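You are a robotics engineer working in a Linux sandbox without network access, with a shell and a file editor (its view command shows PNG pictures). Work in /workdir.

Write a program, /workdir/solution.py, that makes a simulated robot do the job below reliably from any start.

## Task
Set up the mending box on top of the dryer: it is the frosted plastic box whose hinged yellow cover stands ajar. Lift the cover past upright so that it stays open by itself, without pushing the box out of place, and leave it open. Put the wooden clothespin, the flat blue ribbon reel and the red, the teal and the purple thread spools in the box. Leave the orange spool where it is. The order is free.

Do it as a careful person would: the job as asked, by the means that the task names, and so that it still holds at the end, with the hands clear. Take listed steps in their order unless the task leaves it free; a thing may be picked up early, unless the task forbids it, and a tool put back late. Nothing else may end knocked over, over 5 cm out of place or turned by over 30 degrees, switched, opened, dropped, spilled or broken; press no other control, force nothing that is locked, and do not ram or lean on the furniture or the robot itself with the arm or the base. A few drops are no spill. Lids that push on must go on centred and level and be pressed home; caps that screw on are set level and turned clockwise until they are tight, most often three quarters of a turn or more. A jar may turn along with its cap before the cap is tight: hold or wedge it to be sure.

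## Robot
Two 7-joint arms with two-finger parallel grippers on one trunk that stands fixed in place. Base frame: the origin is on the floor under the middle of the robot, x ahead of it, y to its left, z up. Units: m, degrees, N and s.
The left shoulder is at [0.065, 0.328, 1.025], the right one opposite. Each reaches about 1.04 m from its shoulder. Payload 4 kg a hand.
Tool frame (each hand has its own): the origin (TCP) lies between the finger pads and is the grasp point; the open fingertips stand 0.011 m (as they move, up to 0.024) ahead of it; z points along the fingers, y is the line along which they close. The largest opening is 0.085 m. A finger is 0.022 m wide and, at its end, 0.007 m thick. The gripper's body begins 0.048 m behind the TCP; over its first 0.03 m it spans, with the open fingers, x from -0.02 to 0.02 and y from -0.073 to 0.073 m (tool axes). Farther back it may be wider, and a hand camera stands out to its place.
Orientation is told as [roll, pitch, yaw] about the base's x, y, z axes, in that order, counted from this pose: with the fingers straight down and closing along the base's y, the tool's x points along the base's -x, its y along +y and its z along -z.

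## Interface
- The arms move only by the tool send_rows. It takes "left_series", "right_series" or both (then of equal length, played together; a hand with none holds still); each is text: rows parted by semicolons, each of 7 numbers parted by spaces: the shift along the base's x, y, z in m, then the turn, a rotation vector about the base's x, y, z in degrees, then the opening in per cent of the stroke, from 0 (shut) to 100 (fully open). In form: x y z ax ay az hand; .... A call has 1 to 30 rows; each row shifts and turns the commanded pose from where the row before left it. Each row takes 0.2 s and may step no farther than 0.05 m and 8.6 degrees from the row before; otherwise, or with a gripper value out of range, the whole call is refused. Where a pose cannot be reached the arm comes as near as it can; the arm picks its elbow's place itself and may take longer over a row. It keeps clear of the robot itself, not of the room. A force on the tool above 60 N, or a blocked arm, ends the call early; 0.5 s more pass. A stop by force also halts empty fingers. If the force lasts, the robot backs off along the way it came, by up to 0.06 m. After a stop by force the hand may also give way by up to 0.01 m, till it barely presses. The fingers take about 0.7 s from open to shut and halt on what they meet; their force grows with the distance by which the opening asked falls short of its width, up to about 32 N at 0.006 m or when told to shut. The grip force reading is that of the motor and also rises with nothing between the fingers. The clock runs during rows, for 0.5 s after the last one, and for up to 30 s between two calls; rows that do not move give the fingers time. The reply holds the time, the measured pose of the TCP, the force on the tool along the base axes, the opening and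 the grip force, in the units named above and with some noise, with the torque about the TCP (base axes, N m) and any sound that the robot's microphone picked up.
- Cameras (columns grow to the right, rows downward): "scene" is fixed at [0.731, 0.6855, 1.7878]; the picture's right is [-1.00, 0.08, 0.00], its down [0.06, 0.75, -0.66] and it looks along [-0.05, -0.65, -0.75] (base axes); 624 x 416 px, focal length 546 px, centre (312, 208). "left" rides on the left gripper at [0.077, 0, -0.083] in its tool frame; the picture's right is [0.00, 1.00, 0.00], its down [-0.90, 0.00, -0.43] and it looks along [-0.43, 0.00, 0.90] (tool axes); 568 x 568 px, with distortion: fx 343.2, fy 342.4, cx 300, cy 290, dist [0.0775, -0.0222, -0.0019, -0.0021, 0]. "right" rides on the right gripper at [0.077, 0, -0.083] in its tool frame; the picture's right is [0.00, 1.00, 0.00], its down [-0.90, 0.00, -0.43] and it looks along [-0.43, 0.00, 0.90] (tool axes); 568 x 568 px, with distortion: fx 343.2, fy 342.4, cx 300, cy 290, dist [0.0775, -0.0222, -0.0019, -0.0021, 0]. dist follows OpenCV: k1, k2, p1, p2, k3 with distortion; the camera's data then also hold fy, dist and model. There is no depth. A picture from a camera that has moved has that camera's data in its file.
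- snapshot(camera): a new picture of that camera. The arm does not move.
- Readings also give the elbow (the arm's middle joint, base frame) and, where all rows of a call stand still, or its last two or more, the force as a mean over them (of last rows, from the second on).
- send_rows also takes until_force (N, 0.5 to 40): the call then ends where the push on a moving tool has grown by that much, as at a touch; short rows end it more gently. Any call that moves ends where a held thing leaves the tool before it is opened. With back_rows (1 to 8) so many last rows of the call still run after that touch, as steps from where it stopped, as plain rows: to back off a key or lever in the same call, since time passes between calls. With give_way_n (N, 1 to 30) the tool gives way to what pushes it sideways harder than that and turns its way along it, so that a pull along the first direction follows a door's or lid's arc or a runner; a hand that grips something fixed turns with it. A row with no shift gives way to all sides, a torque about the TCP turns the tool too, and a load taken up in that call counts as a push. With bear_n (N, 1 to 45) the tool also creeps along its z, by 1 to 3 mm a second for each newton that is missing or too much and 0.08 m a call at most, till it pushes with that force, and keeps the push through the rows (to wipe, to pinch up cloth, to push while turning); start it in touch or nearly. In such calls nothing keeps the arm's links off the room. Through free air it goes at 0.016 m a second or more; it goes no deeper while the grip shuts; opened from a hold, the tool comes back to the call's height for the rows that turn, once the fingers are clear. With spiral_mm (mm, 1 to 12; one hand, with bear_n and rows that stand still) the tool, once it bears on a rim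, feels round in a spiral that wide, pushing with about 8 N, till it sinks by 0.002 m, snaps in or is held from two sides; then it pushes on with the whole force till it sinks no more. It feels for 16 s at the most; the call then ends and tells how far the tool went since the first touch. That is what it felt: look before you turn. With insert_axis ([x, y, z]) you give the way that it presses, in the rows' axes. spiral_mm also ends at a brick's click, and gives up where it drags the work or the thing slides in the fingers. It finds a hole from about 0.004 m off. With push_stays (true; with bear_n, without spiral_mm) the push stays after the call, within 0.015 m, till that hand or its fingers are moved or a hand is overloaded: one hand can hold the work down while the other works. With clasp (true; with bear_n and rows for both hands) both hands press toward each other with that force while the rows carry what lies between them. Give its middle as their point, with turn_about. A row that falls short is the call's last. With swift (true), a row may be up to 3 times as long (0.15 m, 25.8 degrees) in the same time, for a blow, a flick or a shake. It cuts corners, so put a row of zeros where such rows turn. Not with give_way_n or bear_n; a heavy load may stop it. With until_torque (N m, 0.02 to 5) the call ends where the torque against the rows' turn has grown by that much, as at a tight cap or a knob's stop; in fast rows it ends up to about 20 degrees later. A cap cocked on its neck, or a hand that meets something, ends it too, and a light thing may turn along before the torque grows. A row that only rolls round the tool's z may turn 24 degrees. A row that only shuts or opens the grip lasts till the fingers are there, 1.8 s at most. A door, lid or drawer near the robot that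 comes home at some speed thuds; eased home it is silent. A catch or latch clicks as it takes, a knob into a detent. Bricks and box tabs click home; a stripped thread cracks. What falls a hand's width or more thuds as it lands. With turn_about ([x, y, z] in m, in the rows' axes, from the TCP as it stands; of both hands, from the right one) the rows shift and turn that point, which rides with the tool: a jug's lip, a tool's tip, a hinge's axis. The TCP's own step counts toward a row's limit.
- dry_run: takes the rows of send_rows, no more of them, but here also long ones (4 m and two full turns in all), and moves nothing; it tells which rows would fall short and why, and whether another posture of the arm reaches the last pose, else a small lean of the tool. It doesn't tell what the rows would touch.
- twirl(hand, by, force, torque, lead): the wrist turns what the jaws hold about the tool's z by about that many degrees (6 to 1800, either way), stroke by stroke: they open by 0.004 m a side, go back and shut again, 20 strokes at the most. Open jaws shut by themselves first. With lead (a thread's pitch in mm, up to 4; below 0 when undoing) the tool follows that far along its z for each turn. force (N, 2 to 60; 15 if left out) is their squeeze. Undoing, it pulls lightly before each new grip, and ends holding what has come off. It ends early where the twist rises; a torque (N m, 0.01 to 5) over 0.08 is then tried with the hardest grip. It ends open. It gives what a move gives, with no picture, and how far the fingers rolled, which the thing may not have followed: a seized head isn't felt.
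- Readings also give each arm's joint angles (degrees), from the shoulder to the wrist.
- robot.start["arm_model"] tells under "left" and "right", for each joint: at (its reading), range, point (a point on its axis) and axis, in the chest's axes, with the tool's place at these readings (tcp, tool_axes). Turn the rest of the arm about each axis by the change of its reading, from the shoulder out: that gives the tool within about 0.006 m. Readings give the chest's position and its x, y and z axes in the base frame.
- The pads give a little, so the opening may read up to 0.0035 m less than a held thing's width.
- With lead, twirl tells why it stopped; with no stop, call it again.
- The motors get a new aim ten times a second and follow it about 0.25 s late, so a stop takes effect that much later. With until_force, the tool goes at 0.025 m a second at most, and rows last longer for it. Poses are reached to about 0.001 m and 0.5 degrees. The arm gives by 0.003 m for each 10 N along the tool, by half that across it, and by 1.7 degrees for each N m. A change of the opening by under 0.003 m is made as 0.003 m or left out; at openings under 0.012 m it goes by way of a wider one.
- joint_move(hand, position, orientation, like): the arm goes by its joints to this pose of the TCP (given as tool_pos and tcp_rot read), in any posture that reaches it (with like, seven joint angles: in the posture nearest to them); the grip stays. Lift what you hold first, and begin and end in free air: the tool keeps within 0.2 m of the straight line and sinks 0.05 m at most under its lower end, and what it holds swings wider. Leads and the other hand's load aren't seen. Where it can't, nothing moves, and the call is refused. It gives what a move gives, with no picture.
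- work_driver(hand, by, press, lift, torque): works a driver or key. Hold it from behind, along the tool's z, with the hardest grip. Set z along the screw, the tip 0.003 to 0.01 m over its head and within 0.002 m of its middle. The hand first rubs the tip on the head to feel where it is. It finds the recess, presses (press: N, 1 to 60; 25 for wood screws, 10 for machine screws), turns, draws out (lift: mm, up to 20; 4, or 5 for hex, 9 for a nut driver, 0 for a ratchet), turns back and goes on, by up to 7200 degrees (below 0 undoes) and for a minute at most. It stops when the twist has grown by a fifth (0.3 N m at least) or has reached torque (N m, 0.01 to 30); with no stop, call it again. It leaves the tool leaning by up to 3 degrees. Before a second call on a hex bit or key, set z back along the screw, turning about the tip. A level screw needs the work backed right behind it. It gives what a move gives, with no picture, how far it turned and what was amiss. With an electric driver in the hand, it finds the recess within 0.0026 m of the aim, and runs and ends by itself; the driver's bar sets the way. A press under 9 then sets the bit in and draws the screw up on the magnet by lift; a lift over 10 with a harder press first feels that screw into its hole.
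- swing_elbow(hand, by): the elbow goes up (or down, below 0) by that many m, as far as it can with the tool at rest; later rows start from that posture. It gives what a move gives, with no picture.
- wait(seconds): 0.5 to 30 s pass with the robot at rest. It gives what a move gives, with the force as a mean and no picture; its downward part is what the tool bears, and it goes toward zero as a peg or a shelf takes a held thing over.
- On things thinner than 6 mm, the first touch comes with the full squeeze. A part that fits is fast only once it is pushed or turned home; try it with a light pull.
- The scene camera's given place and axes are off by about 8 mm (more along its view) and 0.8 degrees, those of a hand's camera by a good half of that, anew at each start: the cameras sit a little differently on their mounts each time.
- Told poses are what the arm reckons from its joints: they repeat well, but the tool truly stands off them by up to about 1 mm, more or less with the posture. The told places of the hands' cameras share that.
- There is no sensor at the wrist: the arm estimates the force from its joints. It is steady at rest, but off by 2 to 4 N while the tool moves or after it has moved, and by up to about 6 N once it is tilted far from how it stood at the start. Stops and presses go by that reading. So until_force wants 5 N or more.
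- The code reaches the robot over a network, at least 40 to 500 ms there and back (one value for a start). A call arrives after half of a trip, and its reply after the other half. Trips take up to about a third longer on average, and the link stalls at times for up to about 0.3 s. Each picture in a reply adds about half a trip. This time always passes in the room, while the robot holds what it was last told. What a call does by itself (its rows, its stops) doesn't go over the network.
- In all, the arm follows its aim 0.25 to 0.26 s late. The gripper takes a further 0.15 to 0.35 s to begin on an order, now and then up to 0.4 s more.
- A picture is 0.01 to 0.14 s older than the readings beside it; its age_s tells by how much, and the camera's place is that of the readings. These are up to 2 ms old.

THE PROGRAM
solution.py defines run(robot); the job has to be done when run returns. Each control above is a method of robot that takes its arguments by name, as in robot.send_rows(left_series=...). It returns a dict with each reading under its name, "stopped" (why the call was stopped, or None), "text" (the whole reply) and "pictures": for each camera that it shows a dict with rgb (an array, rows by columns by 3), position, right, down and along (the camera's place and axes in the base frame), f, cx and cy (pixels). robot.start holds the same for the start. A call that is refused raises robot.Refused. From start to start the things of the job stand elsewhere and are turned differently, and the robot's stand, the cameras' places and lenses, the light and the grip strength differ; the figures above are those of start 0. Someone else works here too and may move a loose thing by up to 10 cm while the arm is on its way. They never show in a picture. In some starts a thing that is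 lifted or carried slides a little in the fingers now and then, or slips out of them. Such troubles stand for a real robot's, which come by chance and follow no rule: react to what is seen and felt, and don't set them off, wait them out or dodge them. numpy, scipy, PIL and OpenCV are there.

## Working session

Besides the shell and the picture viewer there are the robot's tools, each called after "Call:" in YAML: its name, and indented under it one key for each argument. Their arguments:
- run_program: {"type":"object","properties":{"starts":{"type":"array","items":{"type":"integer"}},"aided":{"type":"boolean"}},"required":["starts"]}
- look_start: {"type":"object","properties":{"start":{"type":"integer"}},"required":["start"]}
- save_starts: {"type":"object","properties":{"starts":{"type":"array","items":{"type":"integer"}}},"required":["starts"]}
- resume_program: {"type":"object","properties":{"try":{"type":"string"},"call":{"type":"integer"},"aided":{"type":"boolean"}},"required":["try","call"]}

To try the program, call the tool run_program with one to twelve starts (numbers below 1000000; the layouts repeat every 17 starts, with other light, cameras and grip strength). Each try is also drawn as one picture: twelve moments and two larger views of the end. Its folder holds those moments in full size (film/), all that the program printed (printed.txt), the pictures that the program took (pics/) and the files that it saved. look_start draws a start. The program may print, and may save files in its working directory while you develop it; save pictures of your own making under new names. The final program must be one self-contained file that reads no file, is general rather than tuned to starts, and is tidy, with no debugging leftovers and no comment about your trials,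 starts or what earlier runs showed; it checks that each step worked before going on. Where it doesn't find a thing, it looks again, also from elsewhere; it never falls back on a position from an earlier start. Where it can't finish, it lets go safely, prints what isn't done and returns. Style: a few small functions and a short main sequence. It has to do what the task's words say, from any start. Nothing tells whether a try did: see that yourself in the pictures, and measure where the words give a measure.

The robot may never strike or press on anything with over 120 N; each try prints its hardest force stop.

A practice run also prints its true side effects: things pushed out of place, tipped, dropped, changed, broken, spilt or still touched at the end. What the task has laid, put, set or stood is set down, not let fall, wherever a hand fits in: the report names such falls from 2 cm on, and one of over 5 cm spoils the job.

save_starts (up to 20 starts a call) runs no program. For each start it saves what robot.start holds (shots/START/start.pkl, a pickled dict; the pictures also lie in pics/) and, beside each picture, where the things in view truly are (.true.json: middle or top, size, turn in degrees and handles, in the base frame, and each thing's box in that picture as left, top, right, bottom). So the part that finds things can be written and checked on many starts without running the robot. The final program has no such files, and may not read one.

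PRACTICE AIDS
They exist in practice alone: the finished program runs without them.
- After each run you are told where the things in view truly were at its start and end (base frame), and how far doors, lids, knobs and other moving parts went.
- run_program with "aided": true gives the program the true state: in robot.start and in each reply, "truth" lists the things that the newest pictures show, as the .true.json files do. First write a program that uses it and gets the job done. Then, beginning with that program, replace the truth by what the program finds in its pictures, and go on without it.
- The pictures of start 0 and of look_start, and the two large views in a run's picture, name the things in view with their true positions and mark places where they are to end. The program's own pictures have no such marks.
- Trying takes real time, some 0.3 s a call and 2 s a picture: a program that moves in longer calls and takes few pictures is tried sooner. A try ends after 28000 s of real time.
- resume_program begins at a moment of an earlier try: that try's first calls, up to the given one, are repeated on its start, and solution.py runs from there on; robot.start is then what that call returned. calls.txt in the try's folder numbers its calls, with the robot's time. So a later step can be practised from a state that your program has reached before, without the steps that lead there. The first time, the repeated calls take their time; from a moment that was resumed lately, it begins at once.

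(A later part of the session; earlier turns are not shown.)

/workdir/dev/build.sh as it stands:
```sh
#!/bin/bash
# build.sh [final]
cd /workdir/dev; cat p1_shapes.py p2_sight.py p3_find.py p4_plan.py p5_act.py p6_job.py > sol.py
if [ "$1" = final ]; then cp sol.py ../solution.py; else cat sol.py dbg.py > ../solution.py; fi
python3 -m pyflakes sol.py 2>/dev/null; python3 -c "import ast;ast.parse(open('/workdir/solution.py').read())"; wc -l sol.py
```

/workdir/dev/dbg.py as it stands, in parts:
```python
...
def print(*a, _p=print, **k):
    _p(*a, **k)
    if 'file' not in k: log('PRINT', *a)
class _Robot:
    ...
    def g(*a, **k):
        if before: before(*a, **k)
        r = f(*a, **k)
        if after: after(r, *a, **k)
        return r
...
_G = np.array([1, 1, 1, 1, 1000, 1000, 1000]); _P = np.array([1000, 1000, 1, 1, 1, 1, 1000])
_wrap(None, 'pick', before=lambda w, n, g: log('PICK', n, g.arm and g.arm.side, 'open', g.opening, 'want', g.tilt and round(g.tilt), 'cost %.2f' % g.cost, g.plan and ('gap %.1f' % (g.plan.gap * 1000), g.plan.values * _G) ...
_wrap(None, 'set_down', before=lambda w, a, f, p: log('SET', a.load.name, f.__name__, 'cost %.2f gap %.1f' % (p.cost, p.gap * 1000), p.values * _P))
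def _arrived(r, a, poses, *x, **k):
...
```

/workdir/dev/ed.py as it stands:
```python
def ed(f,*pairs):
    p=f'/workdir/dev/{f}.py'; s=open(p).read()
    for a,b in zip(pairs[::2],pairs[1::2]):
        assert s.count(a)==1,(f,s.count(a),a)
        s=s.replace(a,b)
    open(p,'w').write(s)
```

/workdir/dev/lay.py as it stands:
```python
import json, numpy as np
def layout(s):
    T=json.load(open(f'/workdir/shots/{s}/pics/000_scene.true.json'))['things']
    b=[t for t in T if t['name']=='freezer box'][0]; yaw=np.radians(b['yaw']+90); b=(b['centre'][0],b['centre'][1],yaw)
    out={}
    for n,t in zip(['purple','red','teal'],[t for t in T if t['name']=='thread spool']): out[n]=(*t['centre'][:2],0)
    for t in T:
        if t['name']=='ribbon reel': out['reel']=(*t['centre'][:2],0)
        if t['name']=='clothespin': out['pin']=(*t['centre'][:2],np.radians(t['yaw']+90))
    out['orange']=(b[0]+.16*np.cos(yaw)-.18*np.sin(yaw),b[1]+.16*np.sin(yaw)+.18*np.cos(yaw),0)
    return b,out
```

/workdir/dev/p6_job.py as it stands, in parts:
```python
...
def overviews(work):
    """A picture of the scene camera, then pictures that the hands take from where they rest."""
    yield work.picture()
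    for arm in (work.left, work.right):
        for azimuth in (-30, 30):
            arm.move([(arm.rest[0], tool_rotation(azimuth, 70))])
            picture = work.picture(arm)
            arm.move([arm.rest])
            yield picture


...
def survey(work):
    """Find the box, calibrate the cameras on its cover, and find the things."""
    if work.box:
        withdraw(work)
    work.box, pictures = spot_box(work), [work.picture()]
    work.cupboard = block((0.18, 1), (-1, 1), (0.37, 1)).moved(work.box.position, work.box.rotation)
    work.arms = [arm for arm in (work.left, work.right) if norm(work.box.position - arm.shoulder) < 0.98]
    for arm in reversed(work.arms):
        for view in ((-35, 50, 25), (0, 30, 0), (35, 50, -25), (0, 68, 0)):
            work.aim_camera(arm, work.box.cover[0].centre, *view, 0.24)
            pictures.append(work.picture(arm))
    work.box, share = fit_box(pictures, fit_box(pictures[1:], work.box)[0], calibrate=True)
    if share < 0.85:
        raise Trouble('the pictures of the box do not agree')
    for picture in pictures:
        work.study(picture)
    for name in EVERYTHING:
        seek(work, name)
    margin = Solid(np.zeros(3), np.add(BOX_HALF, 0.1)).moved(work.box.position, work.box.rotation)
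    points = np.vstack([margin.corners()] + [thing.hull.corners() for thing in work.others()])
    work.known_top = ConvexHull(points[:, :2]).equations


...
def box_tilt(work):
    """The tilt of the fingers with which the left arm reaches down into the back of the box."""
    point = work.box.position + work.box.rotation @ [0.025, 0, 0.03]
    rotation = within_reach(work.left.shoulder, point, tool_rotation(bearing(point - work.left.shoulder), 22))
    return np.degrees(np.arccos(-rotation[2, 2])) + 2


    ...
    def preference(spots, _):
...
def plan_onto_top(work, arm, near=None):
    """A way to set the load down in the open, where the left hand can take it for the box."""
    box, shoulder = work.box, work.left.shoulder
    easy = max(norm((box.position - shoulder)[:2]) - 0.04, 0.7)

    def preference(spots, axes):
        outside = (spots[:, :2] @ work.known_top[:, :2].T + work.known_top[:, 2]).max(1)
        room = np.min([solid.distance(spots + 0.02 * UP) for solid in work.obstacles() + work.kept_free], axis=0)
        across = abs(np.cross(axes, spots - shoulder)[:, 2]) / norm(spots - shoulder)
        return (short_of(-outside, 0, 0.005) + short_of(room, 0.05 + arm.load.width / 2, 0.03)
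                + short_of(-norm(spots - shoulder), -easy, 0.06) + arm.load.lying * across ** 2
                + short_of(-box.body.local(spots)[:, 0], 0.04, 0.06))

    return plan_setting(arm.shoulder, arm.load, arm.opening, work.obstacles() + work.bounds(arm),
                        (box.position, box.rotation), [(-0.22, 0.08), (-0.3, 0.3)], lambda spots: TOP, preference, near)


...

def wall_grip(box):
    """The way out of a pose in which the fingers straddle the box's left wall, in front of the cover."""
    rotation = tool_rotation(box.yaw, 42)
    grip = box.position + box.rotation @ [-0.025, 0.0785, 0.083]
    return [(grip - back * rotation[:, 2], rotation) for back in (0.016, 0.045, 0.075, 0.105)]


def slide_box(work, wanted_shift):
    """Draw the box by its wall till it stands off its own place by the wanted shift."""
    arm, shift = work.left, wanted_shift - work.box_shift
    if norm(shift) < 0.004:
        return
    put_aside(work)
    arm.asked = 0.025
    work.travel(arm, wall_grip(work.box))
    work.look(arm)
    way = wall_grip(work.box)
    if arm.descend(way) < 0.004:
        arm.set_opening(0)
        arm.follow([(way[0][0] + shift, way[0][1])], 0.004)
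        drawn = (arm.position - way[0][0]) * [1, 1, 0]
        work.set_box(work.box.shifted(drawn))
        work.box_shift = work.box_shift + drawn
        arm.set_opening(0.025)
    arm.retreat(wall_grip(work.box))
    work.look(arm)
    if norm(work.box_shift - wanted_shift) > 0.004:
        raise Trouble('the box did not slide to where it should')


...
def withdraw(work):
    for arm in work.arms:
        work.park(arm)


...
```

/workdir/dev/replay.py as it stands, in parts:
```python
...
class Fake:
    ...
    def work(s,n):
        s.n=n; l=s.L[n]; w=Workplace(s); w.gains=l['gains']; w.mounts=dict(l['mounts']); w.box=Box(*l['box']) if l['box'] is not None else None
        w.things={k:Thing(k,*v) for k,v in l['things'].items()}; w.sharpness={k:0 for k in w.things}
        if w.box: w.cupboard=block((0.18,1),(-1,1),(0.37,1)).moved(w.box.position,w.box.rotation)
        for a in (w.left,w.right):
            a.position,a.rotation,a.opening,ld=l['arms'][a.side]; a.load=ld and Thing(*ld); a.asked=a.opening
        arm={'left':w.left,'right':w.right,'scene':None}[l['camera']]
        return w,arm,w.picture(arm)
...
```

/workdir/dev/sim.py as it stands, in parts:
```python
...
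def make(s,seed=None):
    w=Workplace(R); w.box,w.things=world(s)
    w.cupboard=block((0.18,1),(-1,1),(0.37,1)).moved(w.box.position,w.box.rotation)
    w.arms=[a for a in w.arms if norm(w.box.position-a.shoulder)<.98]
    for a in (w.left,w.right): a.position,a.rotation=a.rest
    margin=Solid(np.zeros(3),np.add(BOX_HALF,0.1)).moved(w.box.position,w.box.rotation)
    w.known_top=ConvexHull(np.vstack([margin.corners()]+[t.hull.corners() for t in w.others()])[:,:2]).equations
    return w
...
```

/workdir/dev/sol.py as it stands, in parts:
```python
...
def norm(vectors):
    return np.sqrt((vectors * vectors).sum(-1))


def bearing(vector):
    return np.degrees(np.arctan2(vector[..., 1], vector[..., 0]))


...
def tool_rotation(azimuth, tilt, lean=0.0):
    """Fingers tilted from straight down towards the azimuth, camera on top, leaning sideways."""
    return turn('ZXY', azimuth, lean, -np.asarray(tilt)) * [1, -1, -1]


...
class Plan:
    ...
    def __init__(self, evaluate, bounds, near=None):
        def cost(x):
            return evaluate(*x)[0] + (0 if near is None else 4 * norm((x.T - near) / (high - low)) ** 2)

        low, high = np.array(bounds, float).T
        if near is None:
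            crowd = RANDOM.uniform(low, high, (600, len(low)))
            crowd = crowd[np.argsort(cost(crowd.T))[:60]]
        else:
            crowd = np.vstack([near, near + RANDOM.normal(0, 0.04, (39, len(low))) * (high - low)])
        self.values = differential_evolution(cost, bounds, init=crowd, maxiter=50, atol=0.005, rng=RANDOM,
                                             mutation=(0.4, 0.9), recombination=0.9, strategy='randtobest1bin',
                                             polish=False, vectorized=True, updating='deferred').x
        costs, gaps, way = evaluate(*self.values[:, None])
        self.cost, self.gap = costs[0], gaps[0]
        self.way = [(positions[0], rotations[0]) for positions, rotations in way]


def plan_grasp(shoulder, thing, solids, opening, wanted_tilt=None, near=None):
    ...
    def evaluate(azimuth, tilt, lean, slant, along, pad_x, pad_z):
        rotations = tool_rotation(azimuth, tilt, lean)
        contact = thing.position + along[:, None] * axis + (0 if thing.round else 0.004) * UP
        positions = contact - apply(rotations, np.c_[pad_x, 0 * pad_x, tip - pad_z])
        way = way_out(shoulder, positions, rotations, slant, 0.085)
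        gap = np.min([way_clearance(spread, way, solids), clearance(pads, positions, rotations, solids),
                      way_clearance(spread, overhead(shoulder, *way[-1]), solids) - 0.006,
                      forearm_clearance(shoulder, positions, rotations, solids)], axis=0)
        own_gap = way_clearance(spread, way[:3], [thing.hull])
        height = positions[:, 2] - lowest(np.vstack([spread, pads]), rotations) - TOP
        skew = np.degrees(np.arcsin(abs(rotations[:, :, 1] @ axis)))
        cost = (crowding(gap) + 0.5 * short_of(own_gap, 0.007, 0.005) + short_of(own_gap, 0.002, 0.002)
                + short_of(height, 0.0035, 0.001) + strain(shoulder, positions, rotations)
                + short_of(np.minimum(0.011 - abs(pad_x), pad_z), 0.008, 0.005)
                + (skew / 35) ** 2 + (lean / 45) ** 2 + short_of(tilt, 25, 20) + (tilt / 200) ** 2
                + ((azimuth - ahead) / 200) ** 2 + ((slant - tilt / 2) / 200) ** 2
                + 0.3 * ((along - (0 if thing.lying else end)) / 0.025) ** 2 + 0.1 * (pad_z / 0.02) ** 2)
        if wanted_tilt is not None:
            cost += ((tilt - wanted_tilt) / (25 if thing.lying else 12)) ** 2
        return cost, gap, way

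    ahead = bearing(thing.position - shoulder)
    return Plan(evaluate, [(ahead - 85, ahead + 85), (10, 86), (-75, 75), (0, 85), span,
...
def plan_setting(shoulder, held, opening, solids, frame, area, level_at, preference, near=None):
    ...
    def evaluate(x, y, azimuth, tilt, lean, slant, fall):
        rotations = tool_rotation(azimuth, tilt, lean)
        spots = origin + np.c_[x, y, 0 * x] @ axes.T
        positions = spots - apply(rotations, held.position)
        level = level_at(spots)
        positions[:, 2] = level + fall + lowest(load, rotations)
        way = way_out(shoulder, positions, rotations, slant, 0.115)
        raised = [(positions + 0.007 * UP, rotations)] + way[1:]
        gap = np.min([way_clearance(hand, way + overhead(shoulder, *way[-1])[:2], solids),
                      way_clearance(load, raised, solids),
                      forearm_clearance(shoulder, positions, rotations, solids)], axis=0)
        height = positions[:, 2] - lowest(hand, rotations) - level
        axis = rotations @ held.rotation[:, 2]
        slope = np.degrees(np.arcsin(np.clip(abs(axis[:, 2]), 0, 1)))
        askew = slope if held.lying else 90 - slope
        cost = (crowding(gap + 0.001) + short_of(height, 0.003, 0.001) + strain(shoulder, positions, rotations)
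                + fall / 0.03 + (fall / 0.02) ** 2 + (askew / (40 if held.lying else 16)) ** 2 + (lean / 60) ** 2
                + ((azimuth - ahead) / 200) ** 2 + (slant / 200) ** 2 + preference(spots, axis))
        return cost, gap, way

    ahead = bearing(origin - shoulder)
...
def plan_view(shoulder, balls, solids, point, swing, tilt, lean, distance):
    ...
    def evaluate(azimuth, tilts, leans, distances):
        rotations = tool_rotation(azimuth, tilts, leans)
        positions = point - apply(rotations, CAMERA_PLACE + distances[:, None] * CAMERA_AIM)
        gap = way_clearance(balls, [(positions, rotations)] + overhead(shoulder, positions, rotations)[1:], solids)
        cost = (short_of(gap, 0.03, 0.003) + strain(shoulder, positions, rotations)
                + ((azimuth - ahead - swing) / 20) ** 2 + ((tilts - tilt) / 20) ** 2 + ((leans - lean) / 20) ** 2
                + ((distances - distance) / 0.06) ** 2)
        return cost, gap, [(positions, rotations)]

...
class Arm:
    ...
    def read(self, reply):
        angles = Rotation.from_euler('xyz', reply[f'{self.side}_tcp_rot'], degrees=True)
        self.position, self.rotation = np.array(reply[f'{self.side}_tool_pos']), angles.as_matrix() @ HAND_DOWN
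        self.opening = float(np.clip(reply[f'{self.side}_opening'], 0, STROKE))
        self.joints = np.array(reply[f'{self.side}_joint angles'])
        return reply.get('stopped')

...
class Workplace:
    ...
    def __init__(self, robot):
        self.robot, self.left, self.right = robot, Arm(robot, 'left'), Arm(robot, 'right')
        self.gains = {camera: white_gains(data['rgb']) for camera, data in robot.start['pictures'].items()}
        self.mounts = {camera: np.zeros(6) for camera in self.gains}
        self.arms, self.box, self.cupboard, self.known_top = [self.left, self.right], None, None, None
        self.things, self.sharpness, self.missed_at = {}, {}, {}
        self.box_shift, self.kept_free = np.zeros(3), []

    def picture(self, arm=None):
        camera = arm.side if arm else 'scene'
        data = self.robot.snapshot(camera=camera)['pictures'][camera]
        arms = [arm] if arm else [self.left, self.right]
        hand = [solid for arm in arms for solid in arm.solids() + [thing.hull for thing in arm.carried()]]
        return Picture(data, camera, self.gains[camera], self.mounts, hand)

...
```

```bash
cd /workdir/dev; python3 - <<'EOF'
from ed import ed
import re
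ed('p4_plan',
"""        costs, gaps, way = evaluate(*self.values[:, None])
        self.cost, self.gap = costs[0], gaps[0]
        self.way = [(positions[0], rotations[0]) for positions, rotations in way]
""",
"""        costs, way = evaluate(*self.values[:, None])
        self.cost, self.way = costs[0], [(positions[0], rotations[0]) for positions, rotations in way]
""",
"""** 2
        return cost, gap, way
""", """** 2
        return cost, way
""",
"""preference(spots, axis))
        return cost, gap, way
""", """preference(spots, axis))
        return cost, way
""",
"return cost, gap, [(positions, rotations)]", "return cost, [(positions, rotations)]")
ed('p5_act',
"""        self.arms, self.box, self.cupboard, self.known_top = [self.left, self.right], None, None, None
""",
"""        self.arms, self.main = [self.left, self.right], None
        self.box, self.cupboard, self.known_top = None, None, None
""",
"""    def picture(self, arm=None):
""",
"""    def assign_arms(self):
        \"\"\"The main arm, which serves the box, is the one that best faces its front; the other helps if it is near.\"\"\"
        def awkwardness(arm):
            way = self.box.position - arm.shoulder
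            return norm(way) + 0.002 * abs(bearing(way) - self.box.yaw)

        self.main, other = sorted((self.left, self.right), key=awkwardness)
        self.arms = [self.main, other] if norm(self.box.position - other.shoulder) < 0.98 else [self.main]

    def picture(self, arm=None):
""")
ed('p6_job',
"""    work.arms = [arm for arm in (work.left, work.right) if norm(work.box.position - arm.shoulder) < 0.98]
""", """    work.assign_arms()
""",
"""    for arm in (work.left, work.right):
        for azimuth""", """    for arm in work.arms:
        for azimuth""",
"with which the left arm reaches", "with which the main arm reaches",
"where the left hand can take it", "where the main hand can take it",
"""def wall_grip(box):
    \"\"\"The way out of a pose in which the fingers straddle the box's left wall, in front of the cover.\"\"\"
    rotation = tool_rotation(box.yaw, 42)
    grip = box.position + box.rotation @ [-0.025, 0.0785, 0.083]
""",
"""def wall_grip(box, arm):
    \"\"\"The way out of a pose in which the fingers straddle a side wall of the box, in front of the cover.\"\"\"
    rotation = tool_rotation(box.yaw, 42)
    grip = box.position + box.rotation @ [-0.025, 0.0785 * np.sign(arm.shoulder[1]), 0.083]
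""")
p='p6_job.py'; s=open(p).read()
s=s.replace('wall_grip(work.box)','wall_grip(work.box, arm)').replace('work.left','work.main')
open(p,'w').write(s)
ed('dbg', "g.plan and ('gap %.1f' % (g.plan.gap * 1000), g.plan.values * _G)", "g.plan and g.plan.values * _G", "'cost %.2f gap %.1f' % (p.cost, p.gap * 1000)", "'cost %.2f' % p.cost")
EOF
./build.sh; grep -n -i "left\b" p6_job.py; cat sim.py
```

```text
1349 sol.py
340:    """Look over the box and the top, so that what has not stayed as it was left shows up."""
"""planning-only simulation: sim.py [layouts]"""
import sys,time,pickle,glob,json; sys.path.insert(0,'/workdir/dev')
exec(''.join(open(f'/workdir/dev/{f}.py').read() for f in ('p1_shapes','p2_sight','p3_find','p4_plan','p5_act','p6_job')))
from lay import layout
np.set_printoptions(precision=0,suppress=True,linewidth=190)
NAMES={'orange spool':'orange','red spool':'red','teal spool':'teal','purple spool':'purple','ribbon reel':'reel','clothespin':'pin'}
def world(s,angle=28.8):
    b,T=layout(s); box=Box(b[0],b[1],np.degrees(b[2]),angle)
    if 'pin' not in T:
        p=box.position+box.rotation@[.05,-.13 if s==10 else -.15,0]; T['pin']=(p[0],p[1],b[2])
    return box,{n:resting(n,T[k][0],T[k][1],np.degrees(T[k][2]),TOP,k=='pin') for n,k in NAMES.items() if k in T}
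class R:
    Refused=KeyError; start=pickle.load(open('/workdir/shots/0/start.pkl','rb'))
def _follow(a,poses,step=0,**k): a.position,a.rotation=poses[-1]; a.opening=a.opening if a.load else a.asked
def _open(a,o):
    a.asked=o; a.opening=o if o else CUR['w']
Arm.follow=_follow; Arm.set_opening=_open; Arm.reaches=lambda a,p:True; Arm.wound_up=lambda a:False; Arm.unwind=lambda a:None
Workplace.look=lambda w,a=None:None
Workplace.route=lambda w,a,g:[g]
CUR={}; _pick=pick; _set=set_down; OUT=[]
def pick(w,n,g):
    CUR['w']=w.things[n].width-.0003; OUT.append('P%s:%s %.2f g%.0f t%.0f'%(g.arm.side[0] if g.arm else '-',n[:3],g.cost,g.plan.gap*1000,g.plan.values[1])); _pick(w,n,g)
def set_down(w,a,f,p):
    OUT.append('top %.2f;'%p.cost if f is plan_onto_top else 'BOX %.2f g%.0f (%.0f,%.0f) l%.0f f%.0f\n   '%(p.cost,p.gap*1000,*(p.values[:2]*1000),p.values[4],p.values[6]*1000)); _set(w,a,f,p)
_sl=slide_box
def slide_box(w,s):
    CUR["w"]=.003
    if norm(s-w.box_shift)>.004: OUT.append("SLIDE %s"%(s*1000))
    _sl(w,s)
def open_cover(w): w.box=Box(*w.box.values[:3],OPEN_ANGLE)
def make(s,seed=None):
    w=Workplace(R); w.box,w.things=world(s)
    w.cupboard=block((0.18,1),(-1,1),(0.37,1)).moved(w.box.position,w.box.rotation)
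    w.arms=[a for a in w.arms if norm(w.box.position-a.shoulder)<.98]
    for a in (w.left,w.right): a.position,a.rotation=a.rest
    margin=Solid(np.zeros(3),np.add(BOX_HALF,0.1)).moved(w.box.position,w.box.rotation)
    w.known_top=ConvexHull(np.vstack([margin.corners()]+[t.hull.corners() for t in w.others()])[:,:2]).equations
    return w
def one(s):
    OUT.clear(); w=make(s); t=time.time()
    globals()['print']=lambda *a:OUT.append(' '.join(map(str,a)))
    persist(clear_behind_cover,w,tries=2); open_cover(w); OUT.append('OPEN\n   ')
    for n in WANTED: persist(stow,w,n,tries=2); persist(put_aside,w)
    sys.stdout.write('L%d %.0fs %s %s\n'%(s,time.time()-t,' '.join(OUT),not_done(w))); sys.stdout.flush()
if __name__=='__main__':
    for s in map(int,sys.argv[1:]): one(s)
```

```bash
cd /workdir/dev; export OMP_NUM_THREADS=1 OPENBLAS_NUM_THREADS=1; python3 - <<'EOF'
from ed import ed
ed('sim',
"""    b,T=layout(s); box=""", """    b,T=layout(s%100)
    if s>=100: b=(b[0],-b[1],-b[2]); T={k:(v[0],-v[1],-v[2]) for k,v in T.items()}
    box=""",
"'P%s:%s %.2f g%.0f t%.0f'%(g.arm.side[0] if g.arm else '-',n[:3],g.cost,g.plan.gap*1000,g.plan.values[1])", "'P%s:%s %.2f t%.0f'%(g.arm.side[0] if g.arm else '-',n[:3],g.cost,g.plan.values[1] if g.plan else 0)",
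"""'BOX %.2f g%.0f (%.0f,%.0f) l%.0f f%.0f\\n   '%(p.cost,p.gap*1000,""", """'BOX %.2f (%.0f,%.0f) l%.0f f%.0f |'%(p.cost,""",
"    w.arms=[a for a in w.arms if norm(w.box.position-a.shoulder)<.98]\n", "    w.assign_arms(); OUT.append(w.main.side)\n",
"OUT.append('OPEN\\n   ')", "OUT.append('OPEN')")
EOF
python3 - <<'EOF'
import sys; sys.argv=['x']
exec(open('/workdir/dev/sim.py').read().split("if __name__")[0])
print([(s,make(s).main.side,len(make(s).arms)) for s in list(range(17))+[100,101,104,105]])
EOF
(timeout 500 python3 sim.py 100 104 109 > s1.txt 2>&1 &) ; timeout 500 python3 sim.py 101 106 114 > s2.txt 2>&1; sleep 45; cat s1.txt s2.txt
```

```text
[(0, 'left', 2), (1, 'left', 1), (2, 'left', 2), (3, 'left', 2), (4, 'left', 2), (5, 'left', 2), (6, 'left', 2), (7, 'left', 2), (8, 'left', 2), (9, 'left', 2), (10, 'left', 2), (11, 'left', 2), (12, 'left', 2), (13, 'left', 2), (14, 'left', 2), (15, 'left', 2), (16, 'left', 2), (100, 'right', 2), (101, 'right', 1), (104, 'right', 2), (105, 'right', 2)]
L100 80s right OPEN Pr:rib 0.04 t31 BOX 0.24 (2,-0) l0 f1 | Pl:clo 0.23 t25 top 0.07; Pr:clo 0.27 t28 BOX 0.13 (8,-20) l-2 f0 | Pl:red 0.05 t33 top 0.00; Pr:red 0.04 t32 BOX 0.26 (29,46) l1 f0 | Pr:tea 0.04 t31 BOX 0.90 (19,8) l1 f0 | Pr:pur 0.04 t32 BOX 1.08 (-16,7) l0 f1 | []
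L104 121s right OPEN Pr:rib 0.06 t39 BOX 1.19 (14,-3) l-4 f12 | Pr:clo 0.57 t39 BOX 0.26 (17,18) l5 f1 | Pr:red 0.74 t49 BOX 0.89 (32,-14) l1 f0 | Pr:tea 0.97 t83 top 0.00; Pr:tea 0.06 t40 BOX 0.95 (-5,-5) l-1 f0 | Pr:pur 0.06 t39 BOX 2.45 (-2,47) l9 f17 | []
L101 51s right OPEN Pr:rib 0.11 t60 top 0.00; Pr:rib 0.04 t24 BOX 0.15 (-2,-0) l0 f0 | Pr:clo 0.21 t24 BOX 0.13 (8,19) l3 f0 | Pr:red 0.03 t24 BOX 0.17 (22,-49) l-1 f0 | Pr:tea 0.05 t24 BOX 0.90 (13,-12) l-0 f0 | Pr:pur 0.04 t24 BOX 0.98 (-20,-1) l-0 f0 | []
L106 98s right Pl:pur 0.19 t73 top 0.01; OPEN Pr:rib 0.10 t57 top 0.00; Pr:rib 0.04 t28 BOX 0.22 (1,-1) l0 f0 | Pr:clo 0.23 t25 BOX 0.14 (9,18) l1 f0 | Pr:red 0.05 t29 BOX 0.18 (28,-48) l0 f0 | Pr:tea 0.04 t27 BOX 0.90 (20,-9) l1 f0 | Pr:pur 0.04 t28 BOX 1.20 (-19,-8) l-3 f4 | []
L114 152s right Pl:tea 0.43 t83 top 0.00; OPEN Pl:rib 0.12 t58 top 0.00; Pr:rib 0.05 t35 BOX 0.75 (10,-4) l-4 f7 | Pr:clo 0.52 t68 top 0.00; Pr:clo 0.25 t34 BOX 0.18 (16,16) l2 f0 | Pr:red 0.05 t35 BOX 0.90 (24,-16) l0 f0 | Pr:tea 0.05 t35 BOX 1.22 (-11,-8) l-4 f3 | Pr:pur 0.05 t35 BOX 2.19 (34,42) l11 f18 | []
```

```bash
cd /workdir/dev; ./build.sh final; cat s1.txt | tail -1; grep -n -E "DEBUG|DRILL|truth|open\(|pickle" ../solution.py; md5sum ../solution.py
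```

```text
1349 sol.py
L104 121s right OPEN Pr:rib 0.06 t39 BOX 1.19 (14,-3) l-4 f12 | Pr:clo 0.57 t39 BOX 0.26 (17,18) l5 f1 | Pr:red 0.74 t49 BOX 0.89 (32,-14) l1 f0 | Pr:tea 0.97 t83 top 0.00; Pr:tea 0.06 t40 BOX 0.95 (-5,-5) l-1 f0 | Pr:pur 0.06 t39 BOX 2.45 (-2,47) l9 f17 | []
b0b32b6c76ceca80699bf701be823ec1  ../solution.py
```

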